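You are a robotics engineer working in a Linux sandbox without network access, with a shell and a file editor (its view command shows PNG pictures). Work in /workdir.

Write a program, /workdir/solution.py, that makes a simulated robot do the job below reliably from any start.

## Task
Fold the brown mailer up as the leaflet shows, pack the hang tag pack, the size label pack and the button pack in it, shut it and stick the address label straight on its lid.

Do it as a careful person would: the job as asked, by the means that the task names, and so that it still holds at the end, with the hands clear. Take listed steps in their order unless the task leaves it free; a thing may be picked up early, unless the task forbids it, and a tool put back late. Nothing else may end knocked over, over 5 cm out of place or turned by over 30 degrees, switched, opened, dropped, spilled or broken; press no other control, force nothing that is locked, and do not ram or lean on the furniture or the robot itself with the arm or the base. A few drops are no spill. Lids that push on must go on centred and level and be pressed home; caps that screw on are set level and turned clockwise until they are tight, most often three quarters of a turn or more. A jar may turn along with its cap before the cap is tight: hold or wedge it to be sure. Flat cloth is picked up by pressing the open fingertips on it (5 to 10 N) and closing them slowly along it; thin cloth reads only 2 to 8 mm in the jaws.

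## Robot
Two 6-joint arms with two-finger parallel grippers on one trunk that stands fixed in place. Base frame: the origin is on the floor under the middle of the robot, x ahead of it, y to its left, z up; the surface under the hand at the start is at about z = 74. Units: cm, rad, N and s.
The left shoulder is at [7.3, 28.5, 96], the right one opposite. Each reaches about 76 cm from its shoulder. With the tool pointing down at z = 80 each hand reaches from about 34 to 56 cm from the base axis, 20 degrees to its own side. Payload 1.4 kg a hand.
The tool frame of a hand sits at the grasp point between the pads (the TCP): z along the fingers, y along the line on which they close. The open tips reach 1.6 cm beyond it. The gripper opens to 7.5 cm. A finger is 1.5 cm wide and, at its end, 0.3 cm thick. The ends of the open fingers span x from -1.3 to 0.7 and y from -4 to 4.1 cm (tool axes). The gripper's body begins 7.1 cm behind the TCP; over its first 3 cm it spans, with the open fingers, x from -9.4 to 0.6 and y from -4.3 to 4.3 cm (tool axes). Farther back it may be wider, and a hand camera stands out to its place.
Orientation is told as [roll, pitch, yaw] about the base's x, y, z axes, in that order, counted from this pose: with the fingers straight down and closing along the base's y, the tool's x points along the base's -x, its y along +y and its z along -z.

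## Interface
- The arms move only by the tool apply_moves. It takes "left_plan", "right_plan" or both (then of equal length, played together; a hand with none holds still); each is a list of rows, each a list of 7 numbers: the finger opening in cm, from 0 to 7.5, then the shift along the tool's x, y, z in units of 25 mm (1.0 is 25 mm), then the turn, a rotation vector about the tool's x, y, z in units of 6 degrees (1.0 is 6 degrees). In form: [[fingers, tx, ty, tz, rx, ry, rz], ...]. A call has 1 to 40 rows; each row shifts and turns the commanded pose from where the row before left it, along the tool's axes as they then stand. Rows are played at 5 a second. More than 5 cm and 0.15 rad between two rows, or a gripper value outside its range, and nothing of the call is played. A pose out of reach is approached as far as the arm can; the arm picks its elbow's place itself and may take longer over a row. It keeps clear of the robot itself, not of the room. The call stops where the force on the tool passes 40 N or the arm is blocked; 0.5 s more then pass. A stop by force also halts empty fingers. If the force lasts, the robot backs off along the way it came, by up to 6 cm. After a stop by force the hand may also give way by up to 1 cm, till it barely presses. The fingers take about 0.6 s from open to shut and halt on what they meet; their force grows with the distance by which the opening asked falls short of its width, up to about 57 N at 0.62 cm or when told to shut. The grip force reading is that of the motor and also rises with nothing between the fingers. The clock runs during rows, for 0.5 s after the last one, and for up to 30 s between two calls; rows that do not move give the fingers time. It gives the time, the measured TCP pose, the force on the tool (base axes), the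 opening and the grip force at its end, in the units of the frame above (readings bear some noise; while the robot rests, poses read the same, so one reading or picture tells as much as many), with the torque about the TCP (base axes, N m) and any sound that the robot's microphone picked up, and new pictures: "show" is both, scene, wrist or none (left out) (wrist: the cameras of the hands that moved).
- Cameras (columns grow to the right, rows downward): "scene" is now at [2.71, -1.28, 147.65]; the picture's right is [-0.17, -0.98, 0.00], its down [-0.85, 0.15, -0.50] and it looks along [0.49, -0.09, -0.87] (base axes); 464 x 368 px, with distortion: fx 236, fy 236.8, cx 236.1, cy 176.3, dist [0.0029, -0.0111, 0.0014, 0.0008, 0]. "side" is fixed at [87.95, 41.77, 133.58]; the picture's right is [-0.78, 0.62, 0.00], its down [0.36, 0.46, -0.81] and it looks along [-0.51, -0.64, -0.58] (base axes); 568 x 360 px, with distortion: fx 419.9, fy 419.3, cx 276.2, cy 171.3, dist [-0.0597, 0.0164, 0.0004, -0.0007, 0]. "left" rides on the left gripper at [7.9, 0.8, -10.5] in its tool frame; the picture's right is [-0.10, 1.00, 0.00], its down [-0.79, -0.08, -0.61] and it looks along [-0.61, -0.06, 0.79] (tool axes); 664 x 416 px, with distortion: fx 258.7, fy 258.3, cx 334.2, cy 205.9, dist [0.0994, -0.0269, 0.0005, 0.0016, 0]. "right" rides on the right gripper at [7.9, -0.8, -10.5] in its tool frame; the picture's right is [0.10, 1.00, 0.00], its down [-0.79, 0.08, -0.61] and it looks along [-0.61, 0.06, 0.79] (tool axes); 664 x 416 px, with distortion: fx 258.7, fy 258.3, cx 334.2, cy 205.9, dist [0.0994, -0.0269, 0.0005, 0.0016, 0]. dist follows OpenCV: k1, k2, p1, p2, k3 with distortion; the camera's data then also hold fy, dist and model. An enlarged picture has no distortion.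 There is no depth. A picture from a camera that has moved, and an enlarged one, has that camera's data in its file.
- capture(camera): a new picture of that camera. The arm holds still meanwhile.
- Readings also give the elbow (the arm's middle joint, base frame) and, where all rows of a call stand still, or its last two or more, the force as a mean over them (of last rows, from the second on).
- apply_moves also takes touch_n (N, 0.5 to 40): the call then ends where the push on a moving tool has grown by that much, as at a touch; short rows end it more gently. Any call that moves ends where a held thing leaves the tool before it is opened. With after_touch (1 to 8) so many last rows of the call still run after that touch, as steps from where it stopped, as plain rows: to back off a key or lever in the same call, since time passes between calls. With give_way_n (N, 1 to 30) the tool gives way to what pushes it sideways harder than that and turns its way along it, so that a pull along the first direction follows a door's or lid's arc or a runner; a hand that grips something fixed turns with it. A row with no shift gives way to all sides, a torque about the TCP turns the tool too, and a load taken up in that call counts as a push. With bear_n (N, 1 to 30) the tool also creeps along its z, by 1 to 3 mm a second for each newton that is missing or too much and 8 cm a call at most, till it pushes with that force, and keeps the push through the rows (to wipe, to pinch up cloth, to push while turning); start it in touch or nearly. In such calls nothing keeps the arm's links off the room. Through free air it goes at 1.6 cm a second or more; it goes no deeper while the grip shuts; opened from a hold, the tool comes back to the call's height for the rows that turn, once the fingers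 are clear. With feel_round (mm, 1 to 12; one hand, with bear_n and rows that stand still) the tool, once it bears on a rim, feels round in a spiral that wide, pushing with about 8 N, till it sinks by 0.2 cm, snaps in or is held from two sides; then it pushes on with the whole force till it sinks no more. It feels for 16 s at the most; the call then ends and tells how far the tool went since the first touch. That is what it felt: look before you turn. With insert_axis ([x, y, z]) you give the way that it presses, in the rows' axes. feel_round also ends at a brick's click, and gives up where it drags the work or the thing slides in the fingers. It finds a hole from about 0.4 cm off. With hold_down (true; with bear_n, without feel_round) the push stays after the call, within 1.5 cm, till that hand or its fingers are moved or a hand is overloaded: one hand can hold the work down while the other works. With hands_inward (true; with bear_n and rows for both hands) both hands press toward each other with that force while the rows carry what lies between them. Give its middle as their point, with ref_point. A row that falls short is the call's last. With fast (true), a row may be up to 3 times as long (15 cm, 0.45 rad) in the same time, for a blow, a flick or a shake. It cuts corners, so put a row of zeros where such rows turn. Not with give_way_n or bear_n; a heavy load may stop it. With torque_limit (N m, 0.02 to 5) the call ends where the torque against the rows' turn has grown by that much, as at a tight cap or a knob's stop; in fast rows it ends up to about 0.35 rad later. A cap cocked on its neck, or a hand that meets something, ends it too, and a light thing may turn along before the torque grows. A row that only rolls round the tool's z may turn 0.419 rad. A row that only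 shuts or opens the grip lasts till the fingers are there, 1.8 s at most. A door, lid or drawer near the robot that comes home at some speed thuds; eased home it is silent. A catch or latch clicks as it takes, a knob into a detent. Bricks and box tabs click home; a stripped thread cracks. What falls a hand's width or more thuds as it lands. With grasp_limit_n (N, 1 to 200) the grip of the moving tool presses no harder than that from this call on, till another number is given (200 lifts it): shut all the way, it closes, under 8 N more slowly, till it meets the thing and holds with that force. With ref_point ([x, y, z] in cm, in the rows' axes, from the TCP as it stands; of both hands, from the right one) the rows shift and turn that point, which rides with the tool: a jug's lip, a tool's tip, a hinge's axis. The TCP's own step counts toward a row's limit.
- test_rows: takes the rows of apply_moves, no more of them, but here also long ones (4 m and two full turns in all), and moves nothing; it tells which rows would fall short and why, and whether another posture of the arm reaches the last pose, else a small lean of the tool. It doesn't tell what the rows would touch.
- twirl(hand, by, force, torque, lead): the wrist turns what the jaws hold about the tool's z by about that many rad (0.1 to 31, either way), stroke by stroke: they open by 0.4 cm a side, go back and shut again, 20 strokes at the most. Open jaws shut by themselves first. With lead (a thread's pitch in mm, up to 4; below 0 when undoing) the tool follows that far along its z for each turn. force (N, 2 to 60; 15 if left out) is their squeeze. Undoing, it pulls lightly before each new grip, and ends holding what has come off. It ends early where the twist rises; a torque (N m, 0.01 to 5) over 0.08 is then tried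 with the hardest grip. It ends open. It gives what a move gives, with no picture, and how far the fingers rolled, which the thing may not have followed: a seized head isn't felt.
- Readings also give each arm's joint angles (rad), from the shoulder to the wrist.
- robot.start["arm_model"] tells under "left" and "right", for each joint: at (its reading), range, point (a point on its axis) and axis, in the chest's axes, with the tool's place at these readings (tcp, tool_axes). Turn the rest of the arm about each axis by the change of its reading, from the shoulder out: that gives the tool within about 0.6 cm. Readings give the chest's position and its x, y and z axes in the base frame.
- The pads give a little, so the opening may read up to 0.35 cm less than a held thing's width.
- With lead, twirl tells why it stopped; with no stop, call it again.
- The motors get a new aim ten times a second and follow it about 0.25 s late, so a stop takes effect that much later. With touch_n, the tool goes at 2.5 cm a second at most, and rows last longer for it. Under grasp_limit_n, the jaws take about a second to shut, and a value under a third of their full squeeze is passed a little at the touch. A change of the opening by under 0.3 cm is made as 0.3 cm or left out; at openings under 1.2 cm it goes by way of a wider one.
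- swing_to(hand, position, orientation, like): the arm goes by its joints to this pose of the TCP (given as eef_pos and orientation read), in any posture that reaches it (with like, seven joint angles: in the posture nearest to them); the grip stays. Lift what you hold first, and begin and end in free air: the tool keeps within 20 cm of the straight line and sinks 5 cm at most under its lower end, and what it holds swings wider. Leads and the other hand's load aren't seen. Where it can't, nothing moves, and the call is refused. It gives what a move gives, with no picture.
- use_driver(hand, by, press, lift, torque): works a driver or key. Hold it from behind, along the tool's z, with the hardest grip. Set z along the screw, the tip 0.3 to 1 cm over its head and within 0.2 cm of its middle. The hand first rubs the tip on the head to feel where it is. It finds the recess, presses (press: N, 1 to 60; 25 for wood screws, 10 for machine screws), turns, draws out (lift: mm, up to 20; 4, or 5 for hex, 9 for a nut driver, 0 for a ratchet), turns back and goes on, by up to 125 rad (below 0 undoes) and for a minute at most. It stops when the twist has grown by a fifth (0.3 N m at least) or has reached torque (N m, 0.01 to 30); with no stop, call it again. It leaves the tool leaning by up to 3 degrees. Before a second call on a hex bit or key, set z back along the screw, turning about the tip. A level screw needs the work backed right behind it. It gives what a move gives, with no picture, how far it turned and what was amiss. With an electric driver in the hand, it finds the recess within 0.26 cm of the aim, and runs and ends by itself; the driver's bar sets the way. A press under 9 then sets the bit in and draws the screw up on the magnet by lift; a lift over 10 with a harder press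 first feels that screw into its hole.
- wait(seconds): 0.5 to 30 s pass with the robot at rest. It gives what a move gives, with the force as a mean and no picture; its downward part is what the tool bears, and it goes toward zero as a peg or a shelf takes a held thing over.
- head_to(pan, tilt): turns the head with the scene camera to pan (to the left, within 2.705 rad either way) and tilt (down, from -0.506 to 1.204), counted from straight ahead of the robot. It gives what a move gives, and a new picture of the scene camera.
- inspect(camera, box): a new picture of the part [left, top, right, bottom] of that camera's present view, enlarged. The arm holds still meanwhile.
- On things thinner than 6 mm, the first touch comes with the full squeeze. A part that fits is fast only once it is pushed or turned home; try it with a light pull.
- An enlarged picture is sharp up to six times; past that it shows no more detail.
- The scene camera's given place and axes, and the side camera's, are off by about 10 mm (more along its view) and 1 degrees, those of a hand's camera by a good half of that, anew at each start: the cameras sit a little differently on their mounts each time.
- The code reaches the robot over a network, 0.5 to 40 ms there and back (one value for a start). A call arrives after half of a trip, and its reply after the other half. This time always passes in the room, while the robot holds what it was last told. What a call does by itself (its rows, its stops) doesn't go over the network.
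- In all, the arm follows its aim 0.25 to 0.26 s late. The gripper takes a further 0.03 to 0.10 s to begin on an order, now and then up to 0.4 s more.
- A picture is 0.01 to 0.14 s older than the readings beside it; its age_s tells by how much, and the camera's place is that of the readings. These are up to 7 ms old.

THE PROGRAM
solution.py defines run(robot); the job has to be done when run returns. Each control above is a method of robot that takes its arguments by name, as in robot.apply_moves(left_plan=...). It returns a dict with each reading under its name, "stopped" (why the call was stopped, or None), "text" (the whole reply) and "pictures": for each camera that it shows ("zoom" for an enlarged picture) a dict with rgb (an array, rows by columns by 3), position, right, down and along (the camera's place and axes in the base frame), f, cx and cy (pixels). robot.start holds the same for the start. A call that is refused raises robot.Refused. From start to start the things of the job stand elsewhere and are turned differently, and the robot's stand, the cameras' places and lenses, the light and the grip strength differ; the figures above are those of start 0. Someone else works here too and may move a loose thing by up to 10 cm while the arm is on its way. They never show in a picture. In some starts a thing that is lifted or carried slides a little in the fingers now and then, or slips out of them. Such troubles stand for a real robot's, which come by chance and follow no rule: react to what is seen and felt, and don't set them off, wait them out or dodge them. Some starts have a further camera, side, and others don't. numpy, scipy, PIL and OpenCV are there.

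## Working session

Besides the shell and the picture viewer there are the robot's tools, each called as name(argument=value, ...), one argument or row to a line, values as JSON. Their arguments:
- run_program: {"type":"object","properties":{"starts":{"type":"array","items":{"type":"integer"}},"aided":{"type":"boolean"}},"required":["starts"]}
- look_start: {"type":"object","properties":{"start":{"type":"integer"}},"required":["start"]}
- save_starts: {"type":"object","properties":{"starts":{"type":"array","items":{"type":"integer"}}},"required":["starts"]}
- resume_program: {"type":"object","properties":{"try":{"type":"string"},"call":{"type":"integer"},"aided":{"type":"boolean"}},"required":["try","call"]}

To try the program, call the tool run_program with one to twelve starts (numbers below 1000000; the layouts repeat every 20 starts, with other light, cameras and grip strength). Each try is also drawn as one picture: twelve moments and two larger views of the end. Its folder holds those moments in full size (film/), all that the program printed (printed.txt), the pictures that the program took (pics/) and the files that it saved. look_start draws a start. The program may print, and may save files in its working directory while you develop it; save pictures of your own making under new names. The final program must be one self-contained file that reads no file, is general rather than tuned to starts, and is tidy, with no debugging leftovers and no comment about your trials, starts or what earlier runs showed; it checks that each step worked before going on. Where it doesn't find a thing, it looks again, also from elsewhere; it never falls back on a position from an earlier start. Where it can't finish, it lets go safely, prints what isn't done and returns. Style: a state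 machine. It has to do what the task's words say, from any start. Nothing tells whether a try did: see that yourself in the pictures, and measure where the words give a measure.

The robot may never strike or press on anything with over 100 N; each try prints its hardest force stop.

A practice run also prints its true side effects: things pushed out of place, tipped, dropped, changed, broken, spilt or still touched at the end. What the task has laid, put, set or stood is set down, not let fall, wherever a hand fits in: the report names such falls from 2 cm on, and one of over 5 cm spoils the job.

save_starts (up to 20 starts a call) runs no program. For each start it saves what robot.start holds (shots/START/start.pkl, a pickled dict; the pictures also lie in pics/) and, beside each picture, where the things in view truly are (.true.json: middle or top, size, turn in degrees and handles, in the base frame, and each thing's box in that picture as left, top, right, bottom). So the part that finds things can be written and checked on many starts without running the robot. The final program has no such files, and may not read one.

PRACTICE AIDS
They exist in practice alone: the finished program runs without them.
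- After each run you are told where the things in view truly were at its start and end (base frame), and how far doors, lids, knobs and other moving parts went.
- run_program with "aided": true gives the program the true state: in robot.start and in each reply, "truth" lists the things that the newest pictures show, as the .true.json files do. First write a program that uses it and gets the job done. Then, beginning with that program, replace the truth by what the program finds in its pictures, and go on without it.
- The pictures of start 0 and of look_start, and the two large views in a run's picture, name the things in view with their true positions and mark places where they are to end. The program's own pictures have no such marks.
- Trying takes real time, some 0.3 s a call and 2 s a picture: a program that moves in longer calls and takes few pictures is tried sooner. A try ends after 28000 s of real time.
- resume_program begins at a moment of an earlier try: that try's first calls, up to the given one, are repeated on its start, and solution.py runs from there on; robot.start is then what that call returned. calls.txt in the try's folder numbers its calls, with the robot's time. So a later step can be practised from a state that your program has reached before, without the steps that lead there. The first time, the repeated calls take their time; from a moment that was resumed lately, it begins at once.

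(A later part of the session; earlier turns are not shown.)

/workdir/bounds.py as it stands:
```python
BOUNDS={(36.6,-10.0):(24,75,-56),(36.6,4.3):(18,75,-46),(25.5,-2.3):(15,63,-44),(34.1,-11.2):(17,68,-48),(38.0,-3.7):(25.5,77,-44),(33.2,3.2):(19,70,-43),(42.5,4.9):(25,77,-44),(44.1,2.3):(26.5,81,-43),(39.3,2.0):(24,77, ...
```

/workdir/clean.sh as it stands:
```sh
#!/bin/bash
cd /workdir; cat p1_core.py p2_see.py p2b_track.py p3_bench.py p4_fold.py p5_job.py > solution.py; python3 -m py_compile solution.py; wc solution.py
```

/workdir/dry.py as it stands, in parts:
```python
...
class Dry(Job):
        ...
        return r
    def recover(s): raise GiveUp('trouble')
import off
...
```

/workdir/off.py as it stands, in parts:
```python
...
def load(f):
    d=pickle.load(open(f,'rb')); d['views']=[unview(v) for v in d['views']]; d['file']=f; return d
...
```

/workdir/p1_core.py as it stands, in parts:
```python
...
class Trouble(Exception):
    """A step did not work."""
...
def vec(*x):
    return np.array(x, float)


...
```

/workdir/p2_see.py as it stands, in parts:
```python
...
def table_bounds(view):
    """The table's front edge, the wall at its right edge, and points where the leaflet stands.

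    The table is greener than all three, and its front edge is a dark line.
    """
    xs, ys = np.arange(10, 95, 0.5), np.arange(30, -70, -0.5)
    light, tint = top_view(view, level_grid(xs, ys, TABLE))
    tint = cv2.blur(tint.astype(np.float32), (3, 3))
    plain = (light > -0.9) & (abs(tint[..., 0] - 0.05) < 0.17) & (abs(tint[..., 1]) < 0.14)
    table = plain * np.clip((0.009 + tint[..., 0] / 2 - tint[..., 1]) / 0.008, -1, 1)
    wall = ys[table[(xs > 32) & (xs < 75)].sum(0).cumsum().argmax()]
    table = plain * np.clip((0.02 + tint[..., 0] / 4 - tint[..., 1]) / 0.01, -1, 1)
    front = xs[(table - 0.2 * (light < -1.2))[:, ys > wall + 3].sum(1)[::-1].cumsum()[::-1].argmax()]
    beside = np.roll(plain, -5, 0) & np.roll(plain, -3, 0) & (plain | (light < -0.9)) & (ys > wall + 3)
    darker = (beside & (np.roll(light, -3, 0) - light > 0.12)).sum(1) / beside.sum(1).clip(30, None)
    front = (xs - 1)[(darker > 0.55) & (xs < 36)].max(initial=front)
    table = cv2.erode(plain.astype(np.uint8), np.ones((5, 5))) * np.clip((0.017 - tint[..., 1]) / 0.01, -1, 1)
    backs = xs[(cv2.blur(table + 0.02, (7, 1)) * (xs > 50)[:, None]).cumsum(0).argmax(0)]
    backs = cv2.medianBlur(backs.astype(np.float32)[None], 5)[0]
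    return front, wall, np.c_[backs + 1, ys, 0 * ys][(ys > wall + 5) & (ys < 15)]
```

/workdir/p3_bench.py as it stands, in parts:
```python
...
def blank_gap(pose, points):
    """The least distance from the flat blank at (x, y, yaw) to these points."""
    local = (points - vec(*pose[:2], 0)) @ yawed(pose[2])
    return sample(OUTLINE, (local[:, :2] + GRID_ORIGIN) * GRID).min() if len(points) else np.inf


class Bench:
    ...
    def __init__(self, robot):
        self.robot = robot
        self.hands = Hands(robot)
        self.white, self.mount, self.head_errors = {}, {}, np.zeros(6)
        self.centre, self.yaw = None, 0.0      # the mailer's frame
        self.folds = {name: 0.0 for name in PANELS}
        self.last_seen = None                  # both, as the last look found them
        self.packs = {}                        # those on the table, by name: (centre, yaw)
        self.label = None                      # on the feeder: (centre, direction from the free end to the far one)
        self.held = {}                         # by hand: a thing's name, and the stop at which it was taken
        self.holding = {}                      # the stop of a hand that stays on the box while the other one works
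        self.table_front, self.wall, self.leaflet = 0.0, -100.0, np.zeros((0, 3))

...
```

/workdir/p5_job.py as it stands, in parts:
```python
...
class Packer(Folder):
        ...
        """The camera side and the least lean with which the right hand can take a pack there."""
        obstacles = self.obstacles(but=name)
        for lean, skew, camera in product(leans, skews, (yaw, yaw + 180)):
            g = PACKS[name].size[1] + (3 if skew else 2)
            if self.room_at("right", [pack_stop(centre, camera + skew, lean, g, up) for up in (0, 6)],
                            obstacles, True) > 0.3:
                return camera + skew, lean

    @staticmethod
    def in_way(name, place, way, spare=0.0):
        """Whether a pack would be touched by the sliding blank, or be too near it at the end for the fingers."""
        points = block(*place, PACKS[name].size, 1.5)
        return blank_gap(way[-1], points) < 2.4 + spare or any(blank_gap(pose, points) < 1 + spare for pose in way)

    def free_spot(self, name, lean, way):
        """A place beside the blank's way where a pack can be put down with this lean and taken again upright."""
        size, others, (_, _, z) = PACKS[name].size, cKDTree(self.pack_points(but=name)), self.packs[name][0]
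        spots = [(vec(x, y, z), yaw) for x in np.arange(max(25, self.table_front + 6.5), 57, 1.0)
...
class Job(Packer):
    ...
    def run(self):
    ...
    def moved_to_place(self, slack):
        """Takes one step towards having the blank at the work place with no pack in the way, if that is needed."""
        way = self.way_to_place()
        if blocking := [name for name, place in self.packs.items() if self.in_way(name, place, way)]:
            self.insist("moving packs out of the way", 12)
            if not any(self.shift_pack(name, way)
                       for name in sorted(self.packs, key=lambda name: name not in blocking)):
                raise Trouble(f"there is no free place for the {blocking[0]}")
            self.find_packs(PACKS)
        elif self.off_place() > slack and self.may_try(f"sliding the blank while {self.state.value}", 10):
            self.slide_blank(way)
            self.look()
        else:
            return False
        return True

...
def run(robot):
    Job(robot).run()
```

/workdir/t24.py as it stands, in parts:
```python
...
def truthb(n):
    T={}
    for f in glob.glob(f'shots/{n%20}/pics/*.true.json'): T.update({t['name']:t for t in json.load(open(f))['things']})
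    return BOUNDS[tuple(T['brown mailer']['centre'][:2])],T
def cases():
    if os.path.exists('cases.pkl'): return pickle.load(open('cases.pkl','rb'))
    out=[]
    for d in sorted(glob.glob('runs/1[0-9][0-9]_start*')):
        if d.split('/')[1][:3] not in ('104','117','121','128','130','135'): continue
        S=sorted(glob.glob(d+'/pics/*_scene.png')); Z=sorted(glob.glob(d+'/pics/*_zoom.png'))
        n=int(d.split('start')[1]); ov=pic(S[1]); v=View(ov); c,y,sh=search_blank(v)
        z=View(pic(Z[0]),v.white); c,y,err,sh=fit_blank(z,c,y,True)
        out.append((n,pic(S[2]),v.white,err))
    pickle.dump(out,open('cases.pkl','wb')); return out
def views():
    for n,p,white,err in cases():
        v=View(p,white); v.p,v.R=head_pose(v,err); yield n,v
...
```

```bash
cd /workdir; mkdir -p v136; cp p1_core.py p2_see.py p2b_track.py p3_bench.py p4_fold.py p5_job.py solution.py v136/; head -20 p1_core.py; cp cases.pkl cases_old.pkl; rm cases.pkl; sed -i "s/'130','135')/'130','135','136')/" t24.py; cat > t29.py <<'EOF'
from t24 import *
from scipy.ndimage import median_filter
R={}
for n,v in views():
    fr,w,lf=table_bounds(v); sel=(lf[:,1]>-18)&(lf[:,1]<14)
    b=median_filter(lf[:,0],41,mode='nearest')
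    b2=median_filter(lf[:,0],41,mode='reflect')
    R.setdefault(n%20,[]).append(f'{n}:{lf[sel,0].min():.0f}/{b[sel].min():.0f}/{b2[sel].min():.0f}')
for k in sorted(R): print(k,truthb(k)[0][1],' '.join(R[k]))
EOF
time python3 t29.py
```

```text
"""Fold a roll-end mailer, put three packs in it, shut it and stick the address label on its lid.

Lengths are in cm and angles in degrees, except for joint angles and rotation vectors (rad).
The mailer's own frame has its origin on the table under the middle of the base, u towards the
back wall, v to the left and z up.
"""
import re
from collections import Counter
from enum import Enum
from itertools import product
from typing import NamedTuple

import cv2
import numpy as np
from scipy.spatial import cKDTree
from scipy.spatial.transform import Rotation

TABLE = 74.0
PLATFORM_FRONT, PLATFORM_TOP = 15.5, 86.3        # the robot's own shoulder platform
SIDE = {"left": 1, "right": -1}
0 75 100:74/74/74 140:74/74/74 160:75/75/75 200:76/76/76
1 75 121:75/76/76 141:74/74/74 161:72/72/72 181:76/76/76 201:75/76/75
2 63 102:64/66/66 142:62/64/64 162:62/64/64 182:63/66/66 202:62/64/64
3 68 123:63/63/64 143:64/64/64 163:63/65/64 183:64/64/64 203:66/67/66
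4 77 124:76/76/76 144:78/78/78 184:77/77/77
5 70 125:72/73/72 145:64/72/72 165:70/71/71 185:72/72/72
6 77 126:77/78/78 146:78/78/78 186:76/77/77
7 81 107:78/78/78 147:78/78/78 167:78/78/78 187:78/78/78
8 77 128:76/76/76 148:76/76/76 188:74/74/75
9 74 109:72/72/72 149:72/73/73 169:72/72/72 209:70/71/70
10 77 130:76/76/76 150:76/76/76 190:78/78/78 210:76/76/76
11 78 111:74/76/76 131:74/74/74 171:96/96/96 211:75/75/75
12 74 132:73/74/74 152:74/74/74 192:74/75/75
13 66 113:66/66/66 133:67/68/68 173:66/67/67 213:56/66/64
14 85 114:80/80/80 134:80/80/82 154:79/79/80 214:82/82/82
15 68 135:68/68/68 155:68/68/68 195:66/66/66
16 70 136:69/71/71 176:68/69/69 216:72/72/72
17 68 117:70/70/70 137:70/70/70 157:65/65/66 217:69/70/70
18 71 138:66/67/67 158:68/68/68 178:68/68/68 218:60/69/66
19 71 139:68/70/70 179:66/68/68 199:66/68/68
real	0m12.644s
user	0m12.218s
sys	0m0.155s
```

```bash
cd /workdir; cat ed.py; python3 - <<'EOF'
import re
def sub(f,a,b):
    s=open(f).read(); assert s.count(a)==1,(f,a,s.count(a)); open(f,'w').write(s.replace(a,b))
sub('p1_core.py','from scipy.spatial import cKDTree\n','from scipy.ndimage import median_filter\nfrom scipy.spatial import cKDTree\n')
sub('p2_see.py','''    backs = cv2.medianBlur(backs.astype(np.float32)[None], 5)[0]
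    return front, wall, np.c_[backs + 1, ys, 0 * ys][(ys > wall + 5) & (ys < 15)]''',
'''    near = (ys > wall + 5) & (ys < 15)
    return front, wall, np.c_[median_filter(backs[near], 41, mode="nearest") + 1, ys[near], 0 * ys[near]]''')
sub('p3_bench.py','''        self.label = None                      # on the feeder''','''        self.spacing = 1.0                     # scales the room that is asked for between the packs and the blank
        self.label = None                      # on the feeder''')
sub('p5_job.py','''    @staticmethod
    def in_way(name, place, way, spare=0.0):''','''    def in_way(self, name, place, way, spare=0.0):''')
sub('p5_job.py','''        return blank_gap(way[-1], points) < 2.4 + spare or any(blank_gap(pose, points) < 1 + spare for pose in way)''',
'''        return (blank_gap(way[-1], points) < (2.4 + spare) * self.spacing
                or any(blank_gap(pose, points) < (1 + spare) * self.spacing for pose in way))''')
sub('p5_job.py','''                raise Trouble(f"there is no free place for the {blocking[0]}")''',
'''                self.spacing *= 0.7
                raise Trouble(f"there is no free place for the {blocking[0]}")''')
EOF
sed -i "s/    def recover(s): raise GiveUp('trouble')/    def recover(s):\n        s.note(f'RECOVER {s.spacing:.2f}'); s.insist('recovering',5)/" dry.py
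cat > t30.py <<'EOF'
import sys
sys.argv=sys.argv[:1]
exec(open('dry.py').read())
fr,wall,lf=pickle.load(open('b213.pkl','rb'))
for bad in (1,0):
    j=Dry(13); j.table_front,j.wall,j.leaflet=fr,wall,lf.copy()
    if not bad: j.leaflet[:,0]=median_filter(lf[:,0],41,mode='nearest')
    j.centre=vec(26.14,4.07,74); j.yaw=-5.6
    j.packs={k:(v[0]+vec(-.56,.07,0),v[1]) for k,v in j.packs.items()}
    j.run(); print(j.state,[n for n in j.notes if 'shift' in n or 'REC' in n or 'slide' in n])
EOF
python3 t30.py; nproc
```

```text
def sub(f,a,b,n=1):
    s=open(f).read(); assert s.count(a)>=1,(f,a); open(f,'w').write(s.replace(a,b) if n==0 else s.replace(a,b,n))
def between(f,a,b,new):
    s=open(f).read(); i=s.index(a); j=s.index(b,i) if b else len(s); open(f,'w').write(s[:i]+new+s[j:])
While putting the blank in its place: there is no free place for the size label pack
State.DONE ['moved_to_place/<genexpr> shift hang True [ 52. -34.]', 'moved_to_place/<genexpr> shift size False [ 52. -17.]', 'moved_to_place/<genexpr> shift butt True [ 44. -34.]', 'moved_to_place/<genexpr> shift size False [ 52. -17.]', 'moved_to_place/<genexpr> shift hang False [ 52. -34.]', 'moved_to_place/<genexpr> shift butt False [ 44. -34.]', ' RECOVER 0.70', 'moved_to_place/<genexpr> shift size False [ 52. -17.]', 'moved_to_place/<genexpr> shift hang False [ 52. -34.]', 'moved_to_place/<genexpr> shift butt True [ 56. -27.]', 'moved_to_place/<genexpr> shift size True [ 42. -36.]', 'moved_to_place slide [26.14  4.07 -5.6 ] -> [32.5 -7.   0. ]']
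State.DONE ['moved_to_place/<genexpr> shift hang True [ 28. -34.]', 'moved_to_place/<genexpr> shift size True [ 52. -34.]', 'moved_to_place/<genexpr> shift butt True [ 52. -24.]', 'moved_to_place slide [26.14  4.07 -5.6 ] -> [35.5 -4.   0. ]']
2
```

```bash
cd /workdir; (OMP_NUM_THREADS=1 timeout 550 python3 dry.py $(seq 0 2 70) > v/d0.txt 2>&1 &) ; OMP_NUM_THREADS=1 timeout 550 python3 dry.py $(seq 1 2 71) > v/d1.txt 2>&1; sleep 5; cat v/d0.txt v/d1.txt | grep '^==' | awk '{print $3}' | sort | uniq -c; grep -h -B3 -A2 -E '^== [0-9]+ [^D]' v/d0.txt v/d1.txt | cut -c1-400; grep -c RECOVER v/d0.txt v/d1.txt
```

```text
     57 DONE
v/d0.txt:0
v/d1.txt:0
```

```bash
cd /workdir; python3 wrap.py write; ./clean.sh; python3 -m py_compile solution.py; awk 'length>120' solution.py | wc -l; diff v136/solution.py solution.py; python3 -m pyflakes solution.py 2>&1 | head
```

```text
  2476  16105 126338 solution.py
0
14a15
> from scipy.ndimage import median_filter
813,814c814,815
<     backs = cv2.medianBlur(backs.astype(np.float32)[None], 5)[0]
<     return front, wall, np.c_[backs + 1, ys, 0 * ys][(ys > wall + 5) & (ys < 15)]
---
>     near = (ys > wall + 5) & (ys < 15)
>     return front, wall, np.c_[median_filter(backs[near], 41, mode="nearest") + 1, ys[near], 0 * ys[near]]
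1054a1056
>         self.spacing = 1.0                     # scales the room that is asked for between the packs and the blank
1960,1961c1962
<     @staticmethod
<     def in_way(name, place, way, spare=0.0):
---
>     def in_way(self, name, place, way, spare=0.0):
1964c1965,1966
<         return blank_gap(way[-1], points) < 2.4 + spare or any(blank_gap(pose, points) < 1 + spare for pose in way)
---
>         return (blank_gap(way[-1], points) < (2.4 + spare) * self.spacing
>                 or any(blank_gap(pose, points) < (1 + spare) * self.spacing for pose in way))
2270a2273
>                 self.spacing *= 0.7
python3.13: No module named pyflakes
```

run_program(
  starts=[221,224,225,226,227,228,230,232,233,235,238,239],
)

```text
start 221: the program ran to its end; ended at 1199 s after 810 calls; force stops 0; side effects: none; picture: runs/137_start221/film.png
truly, at the start (base frame, cm): brown mailer middle [36.6, 4.3, 74.1], turned -87.0 degrees; hang tag pack middle [54.5, -18.2, 74.8], turned 172.0 degrees; brown mailer inside top [37.0, 4.3, 74.3], turned -87.0 degrees; size label pack middle [40.6, -36.2, 74.8], turned -42.0 degrees; button pack middle [58.3, -32.1, 74.8], turned 170.0 degrees; address label middle [49.5, 27.3, 81.5], turned -107.0 degrees; brown mailer front wall middle [27.9, 3.8, 74.1], turned to 0.0 degrees (shut 90.0, open 0.0); brown mailer left front ear middle [27.4, 14.8, 74.1], turned to -0.0 degrees (shut 90.0, open 0.0); brown mailer right inner wall middle [37.6, -14.6, 74.1], turned to 0.0 degrees (shut 90.0, open 0.0); brown mailer right front ear middle [28.5, -7.1, 74.1], turned to -0.0 degrees (shut 90.0, open 0.0); brown mailer right wall top middle [37.4, -11.2, 74.1], turned to 0.0 degrees (shut 90.0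, open 0.0); brown mailer left outer wall middle [36.0, 16.3, 74.1], turned to -0.0 degrees (shut 90.0, open 0.0); brown mailer right outer wall middle [37.2, -7.7, 74.1], turned to -0.0 degrees (shut 90.0, open 0.0); brown mailer left wall top middle [35.9, 19.7, 74.1], turned to 0.0 degrees (shut 90.0, open 0.0); brown mailer back wall middle [45.4, 4.7, 74.1], turned to -0.0 degrees (shut 90.0, open 0.0); brown mailer left inner wall middle [35.7, 23.2, 74.1], turned to 0.0 degrees (shut 90.0, open 0.0)
truly, at the end (base frame, cm): brown mailer middle [42.6, -5.3, 74.1], turned -94.0 degrees; hang tag pack middle [43.1, -5.6, 75.1], turned -93.0 degrees; brown mailer inside top [43.0, -5.4, 74.3], turned -94.0 degrees; button pack middle [43.3, -5.6, 78.5], turned -94.0 degrees; address label middle [42.7, -7.7, 80.4], turned -94.0 degrees; brown mailer left wall top middle [43.2, 3.2, 80.4], turned to 92.2 degrees (shut 90.0, open 0.0); brown mailer left front ear middle [40.0, 3.4, 77.2], turned to 89.5 degrees (shut 90.0, open 0.0); brown mailer right wall top middle [42.1, -13.8, 80.4], turned to 90.7 degrees (shut 90.0, open 0.0); brown mailer right front ear middle [38.9, -13.6, 77.2], turned to 89.5 degrees (shut 90.0, open 0.0); brown mailer left outer wall middle [43.2, 3.5, 77.3], turned to 89.6 degrees (shut 90.0, open 0.0); brown mailer left lid wing middle [43.2, 2.2, 77.9], turned to 94.3 degrees (shut 90.0, open 0.0); brown mailer left inner wall middle [43.2, 2.8, 77.3], turned to 87.1 degrees (shut 90.0, open 0.0); brown mailer right outer wall middle [42.1, -14.2, 77.3], turned to 89.6 degrees (shut 90.0, open 0.0); brown mailer right lid wing middle [42.2, -12.9, 77.9], turned to 94.6 degrees (shut 90.0, open 0.0); brown mailer right inner wall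 middle [42.1, -13.5, 77.3], turned to 88.6 degrees (shut 90.0, open 0.0); brown mailer front wall middle [37.0, -5.0, 77.3], turned to 89.3 degrees (shut 90.0, open 0.0)
truly, parts that move: brown mailer front wall turns from 90 (shut) to 0 (open) degrees: 0 at the start, 0 to 145.5 on the way, 89.3 at the end; brown mailer left front ear turns from 90 (shut) to 0 (open) degrees: -0 at the start, -24.4 to 90 on the way, 89.5 at the end; brown mailer right inner wall turns from 90 (shut) to 0 (open) degrees: 0 at the start, -0.2 to 123.6 on the way, 88.6 at the end; brown mailer right front ear turns from 90 (shut) to 0 (open) degrees: -0 at the start, -24.4 to 108 on the way, 89.5 at the end; brown mailer right wall top turns from 90 (shut) to 0 (open) degrees: 0 at the start, -0.5 to 93.4 on the way, 90.7 at the end; brown mailer left outer wall turns from 90 (shut) to 0 (open) degrees: -0 at the start, -0.1 to 90.4 on the way, 89.6 at the end; brown mailer right outer wall turns from 90 (shut) to 0 (open) degrees: -0 at the start, -0.1 to 90.4 on the way, 89.6 at the end; brown mailer left wall top turns from 90 (shut) to 0 (open) degrees: 0 at the start, -0.6 to 93.2 on the way, 92.2 at the end
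The mailer is shut; the label lies 0.2 cm from its place, turned by 0 degrees.

start 224: the program ran to its end; ended at 1171 s after 786 calls; force stops 0; side effects: none; picture: runs/137_start224/film.png
truly, at the start (base frame, cm): brown mailer middle [38.0, -3.7, 74.1], turned -127.0 degrees; hang tag pack middle [46.7, -35.3, 74.8], turned -75.0 degrees; brown mailer inside top [38.3, -3.9, 74.3], turned -127.0 degrees; size label pack middle [64.9, -29.2, 74.8], turned 131.0 degrees; button pack middle [36.4, -32.3, 74.8], turned -118.0 degrees; address label middle [52.1, 21.1, 81.5], turned -96.0 degrees; brown mailer right inner wall middle [26.7, -18.9, 74.1], turned to 0.0 degrees (shut 90.0, open 0.0); brown mailer right wall top middle [28.7, -16.1, 74.1], turned to 0.0 degrees (shut 90.0, open 0.0); brown mailer right back ear middle [38.4, -17.7, 74.1], turned to 0.0 degrees (shut 90.0, open 0.0); yellow t-shirt middle [41.0, 47.3, 76.6], its own corners (two of the hem, then the upper outer ends) [[46.6, 51.8, 76.0], [46.3, 48.6, 74.5], [40.7, 50.1, 74.5], [46.4, 36.9, 74.5]], the middle of its top edge [37.6, 45.7, 74.8], 23% lying open; brown mailer right outer wall middle [30.8, -13.3, 74.1], turned to -0.0 degrees (shut 90.0, open 0.0); brown mailer right lid wing middle [46.0, -22.1, 74.1], turned to 0.0 degrees (shut 90.0, open 0.0); brown mailer right front ear middle [24.5, -7.4, 74.1], turned to -0.0 degrees (shut 90.0, open 0.0); brown mailer back wall middle [45.0, -8.9, 74.1], turned to -0.0 degrees (shut 90.0, open 0.0); brown mailer lid middle [52.0, -14.0, 74.1], turned to -0.0 degrees (shut 90.0, open 0.0); shirt tray middle [52.0, 46.5, 76.0], turned -90.0 degrees
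truly, at the end (base frame, cm): brown mailer middle [42.7, -4.1, 74.1], turned -93.0 degrees; hang tag pack middle [43.4, -3.9, 75.1], turned 89.0 degrees; brown mailer inside top [43.1, -4.1, 74.3], turned -93.0 degrees; size label pack middle [43.3, -4.0, 76.8], turned -91.0 degrees; button pack middle [43.4, -3.8, 78.5], turned 88.0 degrees; address label middle [43.1, -6.4, 80.4], turned -93.0 degrees; brown mailer right wall top middle [42.3, -12.6, 80.5], turned to 88.8 degrees (shut 90.0, open 0.0); brown mailer left wall top middle [43.1, 4.5, 80.4], turned to 92.8 degrees (shut 90.0, open 0.0); brown mailer right front ear middle [39.1, -12.4, 77.2], turned to 89.5 degrees (shut 90.0, open 0.0); brown mailer left front ear middle [39.9, 4.6, 77.2], turned to 89.5 degrees (shut 90.0, open 0.0); brown mailer right outer wall middle [42.3, -12.9, 77.3], turned to 89.6 degrees (shut 90.0, open 0.0); brown mailer right lid wing middle [42.5, -11.6, 77.9], turned to 94.2 degrees (shut 90.0, open 0.0); brown mailer right inner wall middle [42.3, -12.2, 77.4], turned to 90.6 degrees (shut 90.0, open 0.0); brown mailer left outer wall middle [43.1, 4.8, 77.3], turned to 89.6 degrees (shut 90.0, open 0.0); brown mailer left lid wing middle [43.2, 3.4, 77.9], turned to 94.8 degrees (shut 90.0, open 0.0); brown mailer left inner wall middle [43.1, 4.1, 77.3], turned to 86.5 degrees (shut 90.0, open 0.0)
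truly, parts that move: brown mailer right inner wall turns from 90 (shut) to 0 (open) degrees: 0 at the start, -0.3 to 123.5 on the way, 90.6 at the end; brown mailer right wall top turns from 90 (shut) to 0 (open) degrees: 0 at the start, -0.3 to 93.1 on the way, 88.8 at the end; brown mailer right back ear turns from 90 (shut) to 0 (open) degrees: 0 at the start, 0 to 162.6 on the way, 89.5 at the end; brown mailer right outer wall turns from 90 (shut) to 0 (open) degrees: -0 at the start, -0.1 to 91.1 on the way, 89.6 at the end; brown mailer right lid wing turns from 90 (shut) to 0 (open) degrees: 0 at the start, 0 to 172 on the way, 94.2 at the end; brown mailer right front ear turns from 90 (shut) to 0 (open) degrees: -0 at the start, -22.7 to 101.9 on the way, 89.5 at the end; brown mailer back wall turns from 90 (shut) to 0 (open) degrees: -0 at the start, -0.1 to 91.2 on the way, 91.1 at the end; brown mailer lid turns from 90 (shut) to 0 (open) degrees: -0 at the start, -1.5 to 91.4 on the way, 91.3 at the end
The mailer is shut; the label lies 0.4 cm from its place, turned by 0 degrees.

start 225: the program ran to its end; ended at 1275 s after 877 calls; force stops 0; side effects: none; picture: runs/137_start225/film.png
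truly, at the start (base frame, cm): brown mailer middle [33.2, 3.2, 74.1], turned -105.0 degrees; hang tag pack middle [57.9, -18.5, 74.8], turned -118.0 degrees; brown mailer inside top [33.6, 3.1, 74.3], turned -105.0 degrees; size label pack middle [41.3, -28.3, 74.8], turned 16.0 degrees; button pack middle [28.8, -24.4, 74.8], turned 23.0 degrees; address label middle [46.8, 27.4, 81.5], turned -67.0 degrees; brown mailer left outer wall middle [36.4, 14.8, 74.1], turned to -0.0 degrees (shut 90.0, open 0.0); brown mailer left front ear middle [27.7, 16.1, 74.1], turned to -0.0 degrees (shut 90.0, open 0.0); brown mailer front wall middle [24.7, 5.5, 74.1], turned to 0.0 degrees (shut 90.0, open 0.0); brown mailer left wall top middle [37.3, 18.1, 74.1], turned to 0.0 degrees (shut 90.0, open 0.0); brown mailer left back ear middle [44.5, 11.5, 74.1], turned to 0.0 degrees (shut 90.0, open 0.0); brown mailer right inner wall middle [28.2, -15.1, 74.1], turned to 0.0 degrees (shut 90.0, open 0.0); brown mailer back wall middle [41.7, 0.9, 74.1], turned to -0.0 degrees (shut 90.0, open 0.0); brown mailer left inner wall middle [38.2, 21.4, 74.1], turned to 0.0 degrees (shut 90.0, open 0.0); brown mailer right wall top middle [29.1, -11.8, 74.1], turned to 0.0 degrees (shut 90.0, open 0.0); brown mailer right outer wall middle [30.1, -8.4, 74.1], turned to -0.0 degrees (shut 90.0, open 0.0)
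truly, at the end (base frame, cm): brown mailer middle [42.0, -4.9, 74.1], turned -96.0 degrees; hang tag pack middle [42.5, -4.8, 75.1], turned 84.0 degrees; brown mailer inside top [42.4, -4.9, 74.3], turned -96.0 degrees; size label pack middle [42.6, -5.0, 76.8], turned 84.0 degrees; button pack middle [42.6, -4.8, 78.5], turned 83.0 degrees; address label middle [41.8, -7.2, 80.4], turned -96.0 degrees; brown mailer right wall top middle [41.1, -13.4, 80.5], turned to 89.1 degrees (shut 90.0, open 0.0); brown mailer right front ear middle [37.9, -13.0, 77.2], turned to 89.5 degrees (shut 90.0, open 0.0); brown mailer left wall top middle [42.9, 3.6, 80.4], turned to 91.7 degrees (shut 90.0, open 0.0); brown mailer right outer wall middle [41.1, -13.7, 77.3], turned to 89.6 degrees (shut 90.0, open 0.0); brown mailer right lid wing middle [41.3, -12.4, 77.9], turned to 93.4 degrees (shut 90.0, open 0.0); brown mailer right inner wall middle [41.1, -13.0, 77.4], turned to 90.2 degrees (shut 90.0, open 0.0); brown mailer left front ear middle [39.7, 3.9, 77.2], turned to 89.5 degrees (shut 90.0, open 0.0); brown mailer left outer wall middle [42.9, 3.9, 77.3], turned to 89.6 degrees (shut 90.0, open 0.0); brown mailer right back ear middle [44.2, -13.7, 77.1], turned to 89.5 degrees (shut 90.0, open 0.0); brown mailer left lid wing middle [42.9, 2.6, 77.9], turned to 93.5 degrees (shut 90.0, open 0.0)
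truly, parts that move: brown mailer left outer wall turns from 90 (shut) to 0 (open) degrees: -0 at the start, -0.1 to 90.4 on the way, 89.6 at the end; brown mailer left front ear turns from 90 (shut) to 0 (open) degrees: -0 at the start, -22.1 to 90.1 on the way, 89.5 at the end; brown mailer front wall turns from 90 (shut) to 0 (open) degrees: 0 at the start, 0 to 145 on the way, 89.3 at the end; brown mailer left wall top turns from 90 (shut) to 0 (open) degrees: 0 at the start, -0.6 to 92.3 on the way, 91.7 at the end; brown mailer left back ear turns from 90 (shut) to 0 (open) degrees: 0 at the start, 0 to 162.1 on the way, 89.5 at the end; brown mailer right inner wall turns from 90 (shut) to 0 (open) degrees: 0 at the start, -0.2 to 124.2 on the way, 90.2 at the end; brown mailer back wall turns from 90 (shut) to 0 (open) degrees: -0 at the start, -0.1 to 91.2 on the way, 91.1 at the end; brown mailer left inner wall turns from 90 (shut) to 0 (open) degrees: 0 at the start, -0.6 to 127.5 on the way, 87.5 at the end
While putting the blank in its place: the hang tag pack is not in the fingers
While folding the back ears: stopped in row 18 (right hand): the arm was blocked (hand on something outside); the commanded pose is now the measured one
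The mailer is shut; the label lies 0.3 cm from its place, turned by 0 degrees.

start 226: the program ran to its end; ended at 1221 s after 826 calls; force stops 0; side effects: none; picture: runs/137_start226/film.png
truly, at the start (base frame, cm): brown mailer middle [42.5, 4.9, 74.1], turned -91.0 degrees; hang tag pack middle [53.8, -18.3, 74.8], turned -93.0 degrees; brown mailer inside top [42.9, 4.9, 74.3], turned -91.0 degrees; size label pack middle [64.3, -17.3, 74.8], turned 109.0 degrees; button pack middle [42.9, -37.3, 74.8], turned -13.0 degrees; address label middle [51.5, 26.0, 81.5], turned -100.0 degrees; brown mailer left front ear middle [34.0, 16.1, 74.1], turned to -0.0 degrees (shut 90.0, open 0.0); brown mailer front wall middle [33.7, 5.1, 74.1], turned to 0.0 degrees (shut 90.0, open 0.0); brown mailer right inner wall middle [42.1, -14.0, 74.1], turned to 0.0 degrees (shut 90.0, open 0.0); brown mailer right wall top middle [42.2, -10.5, 74.1], turned to 0.0 degrees (shut 90.0, open 0.0); brown mailer left outer wall middle [42.7, 16.9, 74.1], turned to -0.0 degrees (shut 90.0, open 0.0); brown mailer right front ear middle [33.6, -5.9, 74.1], turned to -0.0 degrees (shut 90.0, open 0.0); brown mailer right outer wall middle [42.3, -7.1, 74.1], turned to -0.0 degrees (shut 90.0, open 0.0); brown mailer left wall top middle [42.8, 20.4, 74.1], turned to 0.0 degrees (shut 90.0, open 0.0); brown mailer left inner wall middle [42.9, 23.8, 74.1], turned to 0.0 degrees (shut 90.0, open 0.0); brown mailer right back ear middle [50.9, -6.2, 74.1], turned to 0.0 degrees (shut 90.0, open 0.0)
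truly, at the end (base frame, cm): brown mailer middle [42.9, -7.2, 74.1], turned -91.0 degrees; hang tag pack middle [43.6, -6.9, 75.1], turned 89.0 degrees; brown mailer inside top [43.3, -7.2, 74.3], turned -91.0 degrees; size label pack middle [43.4, -7.0, 76.8], turned 89.0 degrees; button pack middle [43.7, -7.0, 78.5], turned 89.0 degrees; address label middle [43.0, -9.4, 80.4], turned -91.0 degrees; brown mailer right wall top middle [42.7, -15.7, 80.5], turned to 90.2 degrees (shut 90.0, open 0.0); brown mailer right front ear middle [39.5, -15.6, 77.2], turned to 89.5 degrees (shut 90.0, open 0.0); brown mailer right outer wall middle [42.7, -16.0, 77.3], turned to 89.6 degrees (shut 90.0, open 0.0); brown mailer right lid wing middle [42.8, -14.8, 77.9], turned to 91.9 degrees (shut 90.0, open 0.0); brown mailer right inner wall middle [42.7, -15.3, 77.4], turned to 89.2 degrees (shut 90.0, open 0.0); brown mailer left wall top middle [43.0, 1.3, 80.5], turned to 89.5 degrees (shut 90.0, open 0.0); brown mailer left front ear middle [39.8, 1.4, 77.2], turned to 89.5 degrees (shut 90.0, open 0.0); brown mailer right back ear middle [45.8, -15.8, 77.1], turned to 89.5 degrees (shut 90.0, open 0.0); brown mailer front wall middle [37.2, -7.1, 77.3], turned to 89.3 degrees (shut 90.0, open 0.0); brown mailer lid middle [42.9, -7.2, 80.2], turned to 91.3 degrees (shut 90.0, open 0.0)
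truly, parts that move: brown mailer left front ear turns from 90 (shut) to 0 (open) degrees: -0 at the start, -25.2 to 90.1 on the way, 89.5 at the end; brown mailer front wall turns from 90 (shut) to 0 (open) degrees: 0 at the start, 0 to 145.8 on the way, 89.3 at the end; brown mailer right inner wall turns from 90 (shut) to 0 (open) degrees: 0 at the start, -0.2 to 123.4 on the way, 89.2 at the end; brown mailer right wall top turns from 90 (shut) to 0 (open) degrees: 0 at the start, -0.7 to 93.7 on the way, 90.2 at the end; brown mailer left outer wall turns from 90 (shut) to 0 (open) degrees: -0 at the start, -0.1 to 90.4 on the way, 89.6 at the end; brown mailer right front ear turns from 90 (shut) to 0 (open) degrees: -0 at the start, -25.2 to 101.8 on the way, 89.5 at the end; brown mailer right outer wall turns from 90 (shut) to 0 (open) degrees: -0 at the start, -0.1 to 90.7 on the way, 89.6 at the end; brown mailer left wall top turns from 90 (shut) to 0 (open) degrees: 0 at the start, -2.9 to 92.1 on the way, 89.5 at the end
The mailer is shut; the label lies 0.2 cm from its place, turned by 0 degrees.

start 227: the program ran to its end; ended at 1158 s after 793 calls; force stops 0; side effects: none; picture: runs/137_start227/film.png
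truly, at the start (base frame, cm): brown mailer middle [44.1, 2.3, 74.1], turned -88.0 degrees; hang tag pack middle [51.4, -30.1, 74.8], turned -30.0 degrees; brown mailer inside top [44.5, 2.3, 74.3], turned -88.0 degrees; size label pack middle [59.5, -17.2, 74.8], turned -83.0 degrees; button pack middle [31.9, -20.0, 74.8], turned 162.0 degrees; address label middle [60.1, 31.5, 81.5], turned -116.0 degrees; brown mailer left front ear middle [35.1, 13.0, 74.1], turned to -0.0 degrees (shut 90.0, open 0.0); brown mailer front wall middle [35.3, 2.0, 74.1], turned to 0.0 degrees (shut 90.0, open 0.0); brown mailer left outer wall middle [43.7, 14.2, 74.1], turned to -0.0 degrees (shut 90.0, open 0.0); brown mailer left wall top middle [43.6, 17.7, 74.1], turned to 0.0 degrees (shut 90.0, open 0.0); brown mailer left inner wall middle [43.5, 21.2, 74.1], turned to 0.0 degrees (shut 90.0, open 0.0); brown mailer right inner wall middle [44.6, -16.7, 74.1], turned to 0.0 degrees (shut 90.0, open 0.0); brown mailer right front ear middle [35.7, -9.0, 74.1], turned to -0.0 degrees (shut 90.0, open 0.0); brown mailer right wall top middle [44.5, -13.2, 74.1], turned to 0.0 degrees (shut 90.0, open 0.0); brown mailer right outer wall middle [44.4, -9.7, 74.1], turned to -0.0 degrees (shut 90.0, open 0.0); brown mailer left back ear middle [52.4, 13.5, 74.1], turned to 0.0 degrees (shut 90.0, open 0.0)
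truly, at the end (base frame, cm): brown mailer middle [41.8, -5.3, 74.1], turned -93.0 degrees; size label pack middle [42.3, -5.2, 76.8], turned 87.0 degrees; button pack middle [42.4, -5.4, 78.5], turned -92.0 degrees; address label middle [41.8, -7.6, 80.4], turned -93.0 degrees; brown mailer right wall top middle [41.3, -13.8, 80.5], turned to 89.8 degrees (shut 90.0, open 0.0); brown mailer left wall top middle [42.3, 3.2, 80.4], turned to 91.2 degrees (shut 90.0, open 0.0); brown mailer right front ear middle [38.1, -13.6, 77.2], turned to 89.5 degrees (shut 90.0, open 0.0); brown mailer left front ear middle [39.1, 3.4, 77.2], turned to 89.5 degrees (shut 90.0, open 0.0); brown mailer right outer wall middle [41.3, -14.1, 77.3], turned to 89.6 degrees (shut 90.0, open 0.0); brown mailer right lid wing middle [41.5, -12.9, 77.9], turned to 91.2 degrees (shut 90.0, open 0.0); brown mailer right inner wall middle [41.3, -13.4, 77.4], turned to 89.6 degrees (shut 90.0, open 0.0); brown mailer left outer wall middle [42.3, 3.6, 77.3], turned to 89.6 degrees (shut 90.0, open 0.0); brown mailer left lid wing middle [42.4, 2.4, 77.9], turned to 91.0 degrees (shut 90.0, open 0.0); brown mailer left inner wall middle [42.3, 2.8, 77.3], turned to 88.2 degrees (shut 90.0, open 0.0); brown mailer right back ear middle [44.4, -14.0, 77.1], turned to 89.5 degrees (shut 90.0, open 0.0); brown mailer left back ear middle [45.4, 3.0, 77.1], turned to 89.5 degrees (shut 90.0, open 0.0)
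truly, parts that move: brown mailer left front ear turns from 90 (shut) to 0 (open) degrees: -0 at the start, -23.3 to 90.1 on the way, 89.5 at the end; brown mailer front wall turns from 90 (shut) to 0 (open) degrees: 0 at the start, 0 to 145.1 on the way, 89.2 at the end; brown mailer left outer wall turns from 90 (shut) to 0 (open) degrees: -0 at the start, -0.1 to 90.4 on the way, 89.6 at the end; brown mailer left wall top turns from 90 (shut) to 0 (open) degrees: 0 at the start, -0.9 to 92.5 on the way, 91.2 at the end; brown mailer left inner wall turns from 90 (shut) to 0 (open) degrees: 0 at the start, -0.3 to 127.2 on the way, 88.2 at the end; brown mailer right inner wall turns from 90 (shut) to 0 (open) degrees: 0 at the start, 0 to 123.2 on the way, 89.6 at the end; brown mailer right front ear turns from 90 (shut) to 0 (open) degrees: -0 at the start, -23.3 to 101.6 on the way, 89.5 at the end; brown mailer right wall top turns from 90 (shut) to 0 (open) degrees: 0 at the start, -0.6 to 93.6 on the way, 89.8 at the end
While packing the packs: the size label pack is not where it was
The mailer is shut; the label lies 0.3 cm from its place, turned by 0 degrees.

start 228: the program ran to its end; ended at 1249 s after 863 calls; force stops 0; side effects: none; picture: runs/137_start228/film.png
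truly, at the start (base frame, cm): brown mailer middle [39.3, 2.0, 74.1], turned -83.0 degrees; hang tag pack middle [46.1, -33.8, 74.8], turned -62.0 degrees; brown mailer inside top [39.7, 2.0, 74.3], turned -83.0 degrees; size label pack middle [57.6, -24.2, 74.8], turned -120.0 degrees; button pack middle [67.1, -19.1, 74.8], turned 32.0 degrees; address label middle [51.5, 24.6, 81.5], turned -96.0 degrees; brown mailer left front ear middle [29.3, 11.8, 74.1], turned to -0.0 degrees (shut 90.0, open 0.0); brown mailer left outer wall middle [37.8, 13.9, 74.1], turned to -0.0 degrees (shut 90.0, open 0.0); brown mailer left wall top middle [37.3, 17.4, 74.1], turned to 0.0 degrees (shut 90.0, open 0.0); brown mailer front wall middle [30.6, 0.9, 74.1], turned to 0.0 degrees (shut 90.0, open 0.0); brown mailer left inner wall middle [36.9, 20.8, 74.1], turned to 0.0 degrees (shut 90.0, open 0.0); brown mailer right front ear middle [32.0, -10.0, 74.1], turned to -0.0 degrees (shut 90.0, open 0.0); brown mailer left back ear middle [46.5, 14.0, 74.1], turned to 0.0 degrees (shut 90.0, open 0.0); brown mailer right wall top middle [41.2, -13.4, 74.1], turned to 0.0 degrees (shut 90.0, open 0.0); brown mailer right outer wall middle [40.8, -9.9, 74.1], turned to -0.0 degrees (shut 90.0, open 0.0); brown mailer right inner wall middle [41.6, -16.8, 74.1], turned to 0.0 degrees (shut 90.0, open 0.0)
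truly, at the end (base frame, cm): brown mailer middle [41.2, -6.0, 74.1], turned -95.0 degrees; brown mailer inside top [41.6, -6.0, 74.3], turned -95.0 degrees; size label pack middle [41.9, -5.9, 76.8], turned 85.0 degrees; button pack middle [41.5, -6.1, 78.5], turned 85.0 degrees; address label middle [41.2, -8.3, 80.4], turned -95.0 degrees; brown mailer right wall top middle [40.4, -14.5, 80.4], turned to 90.5 degrees (shut 90.0, open 0.0); brown mailer left wall top middle [42.0, 2.5, 80.5], turned to 89.6 degrees (shut 90.0, open 0.0); brown mailer right front ear middle [37.3, -14.2, 77.2], turned to 89.5 degrees (shut 90.0, open 0.0); brown mailer left front ear middle [38.8, 2.8, 77.2], turned to 89.5 degrees (shut 90.0, open 0.0); brown mailer right outer wall middle [40.4, -14.8, 77.3], turned to 89.6 degrees (shut 90.0, open 0.0); brown mailer right lid wing middle [40.6, -13.6, 77.9], turned to 91.9 degrees (shut 90.0, open 0.0); brown mailer right inner wall middle [40.5, -14.1, 77.3], turned to 88.9 degrees (shut 90.0, open 0.0); brown mailer left outer wall middle [42.0, 2.8, 77.3], turned to 89.6 degrees (shut 90.0, open 0.0); brown mailer left lid wing middle [42.0, 1.6, 77.9], turned to 91.7 degrees (shut 90.0, open 0.0); brown mailer left inner wall middle [41.9, 2.1, 77.4], turned to 89.8 degrees (shut 90.0, open 0.0); brown mailer right back ear middle [43.5, -14.7, 77.1], turned to 89.5 degrees (shut 90.0, open 0.0)
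truly, parts that move: brown mailer left front ear turns from 90 (shut) to 0 (open) degrees: -0 at the start, -24.5 to 95.5 on the way, 89.5 at the end; brown mailer left outer wall turns from 90 (shut) to 0 (open) degrees: -0 at the start, -0.1 to 91.4 on the way, 89.6 at the end; brown mailer left wall top turns from 90 (shut) to 0 (open) degrees: 0 at the start, -0.5 to 92.4 on the way, 89.6 at the end; brown mailer front wall turns from 90 (shut) to 0 (open) degrees: 0 at the start, 0 to 145.6 on the way, 89.3 at the end; brown mailer left inner wall turns from 90 (shut) to 0 (open) degrees: 0 at the start, -0.3 to 127.5 on the way, 89.8 at the end; brown mailer right front ear turns from 90 (shut) to 0 (open) degrees: -0 at the start, -24.5 to 101.9 on the way, 89.5 at the end; brown mailer left back ear turns from 90 (shut) to 0 (open) degrees: 0 at the start, 0 to 161.7 on the way, 89.5 at the end; brown mailer right wall top turns from 90 (shut) to 0 (open) degrees: 0 at the start, -0.5 to 93.3 on the way, 90.5 at the end
While packing the packs: the size label pack is not in the fingers
The mailer is shut; the label lies 0.2 cm from its place, turned by 0 degrees.

start 230: the program ran to its end; ended at 1222 s after 856 calls; force stops 0; side effects: none; picture: runs/137_start230/film.png
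truly, at the start (base frame, cm): brown mailer middle [38.8, 2.1, 74.1], turned -89.0 degrees; hang tag pack middle [52.0, -21.9, 74.8], turned 55.0 degrees; brown mailer inside top [39.2, 2.1, 74.3], turned -89.0 degrees; size label pack middle [52.2, -33.2, 74.8], turned 134.0 degrees; button pack middle [34.8, -28.5, 74.8], turned -106.0 degrees; address label middle [56.8, 24.7, 81.5], turned -63.0 degrees; brown mailer right inner wall middle [39.3, -16.8, 74.1], turned to 0.0 degrees (shut 90.0, open 0.0); brown mailer right wall top middle [39.2, -13.4, 74.1], turned to 0.0 degrees (shut 90.0, open 0.0); brown mailer right outer wall middle [39.1, -9.9, 74.1], turned to -0.0 degrees (shut 90.0, open 0.0); brown mailer right front ear middle [30.4, -9.1, 74.1], turned to -0.0 degrees (shut 90.0, open 0.0); yellow t-shirt middle [46.0, 52.3, 76.6], its own corners (two of the hem, then the upper outer ends) [[51.6, 56.8, 76.0], [51.3, 53.6, 74.5], [45.7, 55.1, 74.5], [51.4, 41.9, 74.5]], the middle of its top edge [42.6, 50.7, 74.8], 23% lying open; brown mailer right back ear middle [47.7, -8.7, 74.1], turned to 0.0 degrees (shut 90.0, open 0.0); brown mailer front wall middle [30.0, 1.9, 74.1], turned to -0.0 degrees (shut 90.0, open 0.0); brown mailer left inner wall middle [38.3, 21.0, 74.1], turned to 0.0 degrees (shut 90.0, open 0.0); brown mailer right lid wing middle [56.5, -7.5, 74.1], turned to 0.0 degrees (shut 90.0, open 0.0); brown mailer back wall middle [47.6, 2.3, 74.1], turned to -0.0 degrees (shut 90.0, open 0.0)
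truly, at the end (base frame, cm): brown mailer middle [42.5, -4.4, 74.1], turned -94.0 degrees; hang tag pack middle [43.3, -4.5, 75.1], turned 85.0 degrees; brown mailer inside top [42.9, -4.4, 74.3], turned -94.0 degrees; size label pack middle [43.3, -4.2, 76.8], turned -96.0 degrees; button pack middle [43.3, -4.1, 78.5], turned 85.0 degrees; address label middle [42.6, -6.8, 80.4], turned -94.0 degrees; brown mailer left wall top middle [43.0, 4.1, 80.4], turned to 90.9 degrees (shut 90.0, open 0.0); brown mailer right wall top middle [41.9, -12.9, 80.5], turned to 90.1 degrees (shut 90.0, open 0.0); brown mailer left front ear middle [39.9, 4.3, 77.2], turned to 89.5 degrees (shut 90.0, open 0.0); brown mailer right front ear middle [38.7, -12.7, 77.2], turned to 89.5 degrees (shut 90.0, open 0.0); brown mailer left outer wall middle [43.1, 4.4, 77.3], turned to 89.6 degrees (shut 90.0, open 0.0); brown mailer right outer wall middle [41.9, -13.3, 77.3], turned to 89.6 degrees (shut 90.0, open 0.0); brown mailer left lid wing middle [43.1, 3.1, 77.9], turned to 94.3 degrees (shut 90.0, open 0.0); brown mailer left inner wall middle [43.0, 3.7, 77.3], turned to 88.5 degrees (shut 90.0, open 0.0); brown mailer right lid wing middle [42.1, -11.9, 77.9], turned to 94.2 degrees (shut 90.0, open 0.0); brown mailer right inner wall middle [41.9, -12.5, 77.4], turned to 89.2 degrees (shut 90.0, open 0.0)
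truly, parts that move: brown mailer right inner wall turns from 90 (shut) to 0 (open) degrees: 0 at the start, -0.6 to 122.8 on the way, 89.2 at the end; brown mailer right wall top turns from 90 (shut) to 0 (open) degrees: 0 at the start, -0.3 to 93.8 on the way, 90.1 at the end; brown mailer right outer wall turns from 90 (shut) to 0 (open) degrees: -0 at the start, -0.1 to 90.4 on the way, 89.6 at the end; brown mailer right front ear turns from 90 (shut) to 0 (open) degrees: -0 at the start, -24.2 to 101.6 on the way, 89.5 at the end; brown mailer right back ear turns from 90 (shut) to 0 (open) degrees: 0 at the start, 0 to 161.5 on the way, 89.5 at the end; brown mailer front wall turns from 90 (shut) to 0 (open) degrees: -0 at the start, -0 to 145.4 on the way, 89.3 at the end; brown mailer left inner wall turns from 90 (shut) to 0 (open) degrees: 0 at the start, -0.3 to 127 on the way, 88.5 at the end; brown mailer right lid wing turns from 90 (shut) to 0 (open) degrees: 0 at the start, 0 to 172 on the way, 94.2 at the end
While packing the packs: the hang tag pack is not where it was
The mailer is shut; the label lies 0.2 cm from its place, turned by 0 degrees.

start 232: the program ran to its end; ended at 1155 s after 787 calls; force stops 0; side effects: none; picture: runs/137_start232/film.png
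truly, at the start (base frame, cm): brown mailer middle [43.3, 2.2, 74.1], turned -95.0 degrees; hang tag pack middle [50.1, -26.4, 74.8], turned -69.0 degrees; brown mailer inside top [43.7, 2.2, 74.3], turned -95.0 degrees; size label pack middle [59.8, -18.9, 74.8], turned 42.0 degrees; button pack middle [30.1, -30.5, 74.8], turned -67.0 degrees; address label middle [50.5, 25.9, 81.5], turned -54.0 degrees; brown mailer left front ear middle [35.5, 13.9, 74.1], turned to -0.0 degrees (shut 90.0, open 0.0); brown mailer front wall middle [34.5, 2.9, 74.1], turned to 0.0 degrees (shut 90.0, open 0.0); brown mailer left outer wall middle [44.3, 14.2, 74.1], turned to -0.0 degrees (shut 90.0, open 0.0); brown mailer left wall top middle [44.5, 17.6, 74.1], turned to 0.0 degrees (shut 90.0, open 0.0); brown mailer left inner wall middle [44.8, 21.1, 74.1], turned to 0.0 degrees (shut 90.0, open 0.0); brown mailer right front ear middle [33.8, -8.1, 74.1], turned to -0.0 degrees (shut 90.0, open 0.0); brown mailer right inner wall middle [41.8, -16.7, 74.1], turned to 0.0 degrees (shut 90.0, open 0.0); brown mailer right wall top middle [42.0, -13.2, 74.1], turned to 0.0 degrees (shut 90.0, open 0.0); brown mailer right outer wall middle [42.3, -9.8, 74.1], turned to -0.0 degrees (shut 90.0, open 0.0); brown mailer left back ear middle [52.8, 12.5, 74.1], turned to 0.0 degrees (shut 90.0, open 0.0)
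truly, at the end (base frame, cm): brown mailer middle [41.7, -4.3, 74.1], turned -95.0 degrees; hang tag pack middle [42.3, -4.2, 75.1], turned -95.0 degrees; brown mailer inside top [42.1, -4.4, 74.3], turned -95.0 degrees; size label pack middle [42.2, -4.2, 76.8], turned 77.0 degrees; button pack middle [42.2, -4.2, 78.5], turned 85.0 degrees; address label middle [42.0, -6.9, 80.4], turned -95.0 degrees; brown mailer right wall top middle [41.0, -12.8, 80.5], turned to 88.6 degrees (shut 90.0, open 0.0); brown mailer right front ear middle [37.8, -12.6, 77.2], turned to 89.5 degrees (shut 90.0, open 0.0); brown mailer left wall top middle [42.4, 4.1, 80.4], turned to 92.3 degrees (shut 90.0, open 0.0); brown mailer right outer wall middle [40.9, -13.2, 77.3], turned to 89.6 degrees (shut 90.0, open 0.0); brown mailer left front ear middle [39.2, 4.4, 77.2], turned to 89.5 degrees (shut 90.0, open 0.0); brown mailer right lid wing middle [41.1, -11.9, 77.9], turned to 92.6 degrees (shut 90.0, open 0.0); brown mailer right inner wall middle [41.0, -12.5, 77.4], turned to 90.7 degrees (shut 90.0, open 0.0); brown mailer left outer wall middle [42.4, 4.5, 77.3], turned to 89.6 degrees (shut 90.0, open 0.0); brown mailer left lid wing middle [42.4, 3.2, 77.9], turned to 92.6 degrees (shut 90.0, open 0.0); brown mailer left inner wall middle [42.4, 3.8, 77.3], turned to 87.1 degrees (shut 90.0, open 0.0)
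truly, parts that move: brown mailer left front ear turns from 90 (shut) to 0 (open) degrees: -0 at the start, -24.6 to 93.8 on the way, 89.5 at the end; brown mailer front wall turns from 90 (shut) to 0 (open) degrees: 0 at the start, 0 to 145.6 on the way, 89.3 at the end; brown mailer left outer wall turns from 90 (shut) to 0 (open) degrees: -0 at the start, -0.1 to 91.1 on the way, 89.6 at the end; brown mailer left wall top turns from 90 (shut) to 0 (open) degrees: 0 at the start, -0.6 to 93.1 on the way, 92.3 at the end; brown mailer left inner wall turns from 90 (shut) to 0 (open) degrees: 0 at the start, -0.4 to 125.9 on the way, 87.1 at the end; brown mailer right front ear turns from 90 (shut) to 0 (open) degrees: -0 at the start, -24.6 to 102 on the way, 89.5 at the end; brown mailer right inner wall turns from 90 (shut) to 0 (open) degrees: 0 at the start, 0 to 122.5 on the way, 90.7 at the end; brown mailer right wall top turns from 90 (shut) to 0 (open) degrees: 0 at the start, -0.7 to 92.4 on the way, 88.6 at the end
The mailer is shut; the label lies 0.5 cm from its place, turned by 0 degrees.

start 233: the program ran to its end; ended at 1243 s after 869 calls; force stops 0; side effects: none; picture: runs/137_start233/film.png
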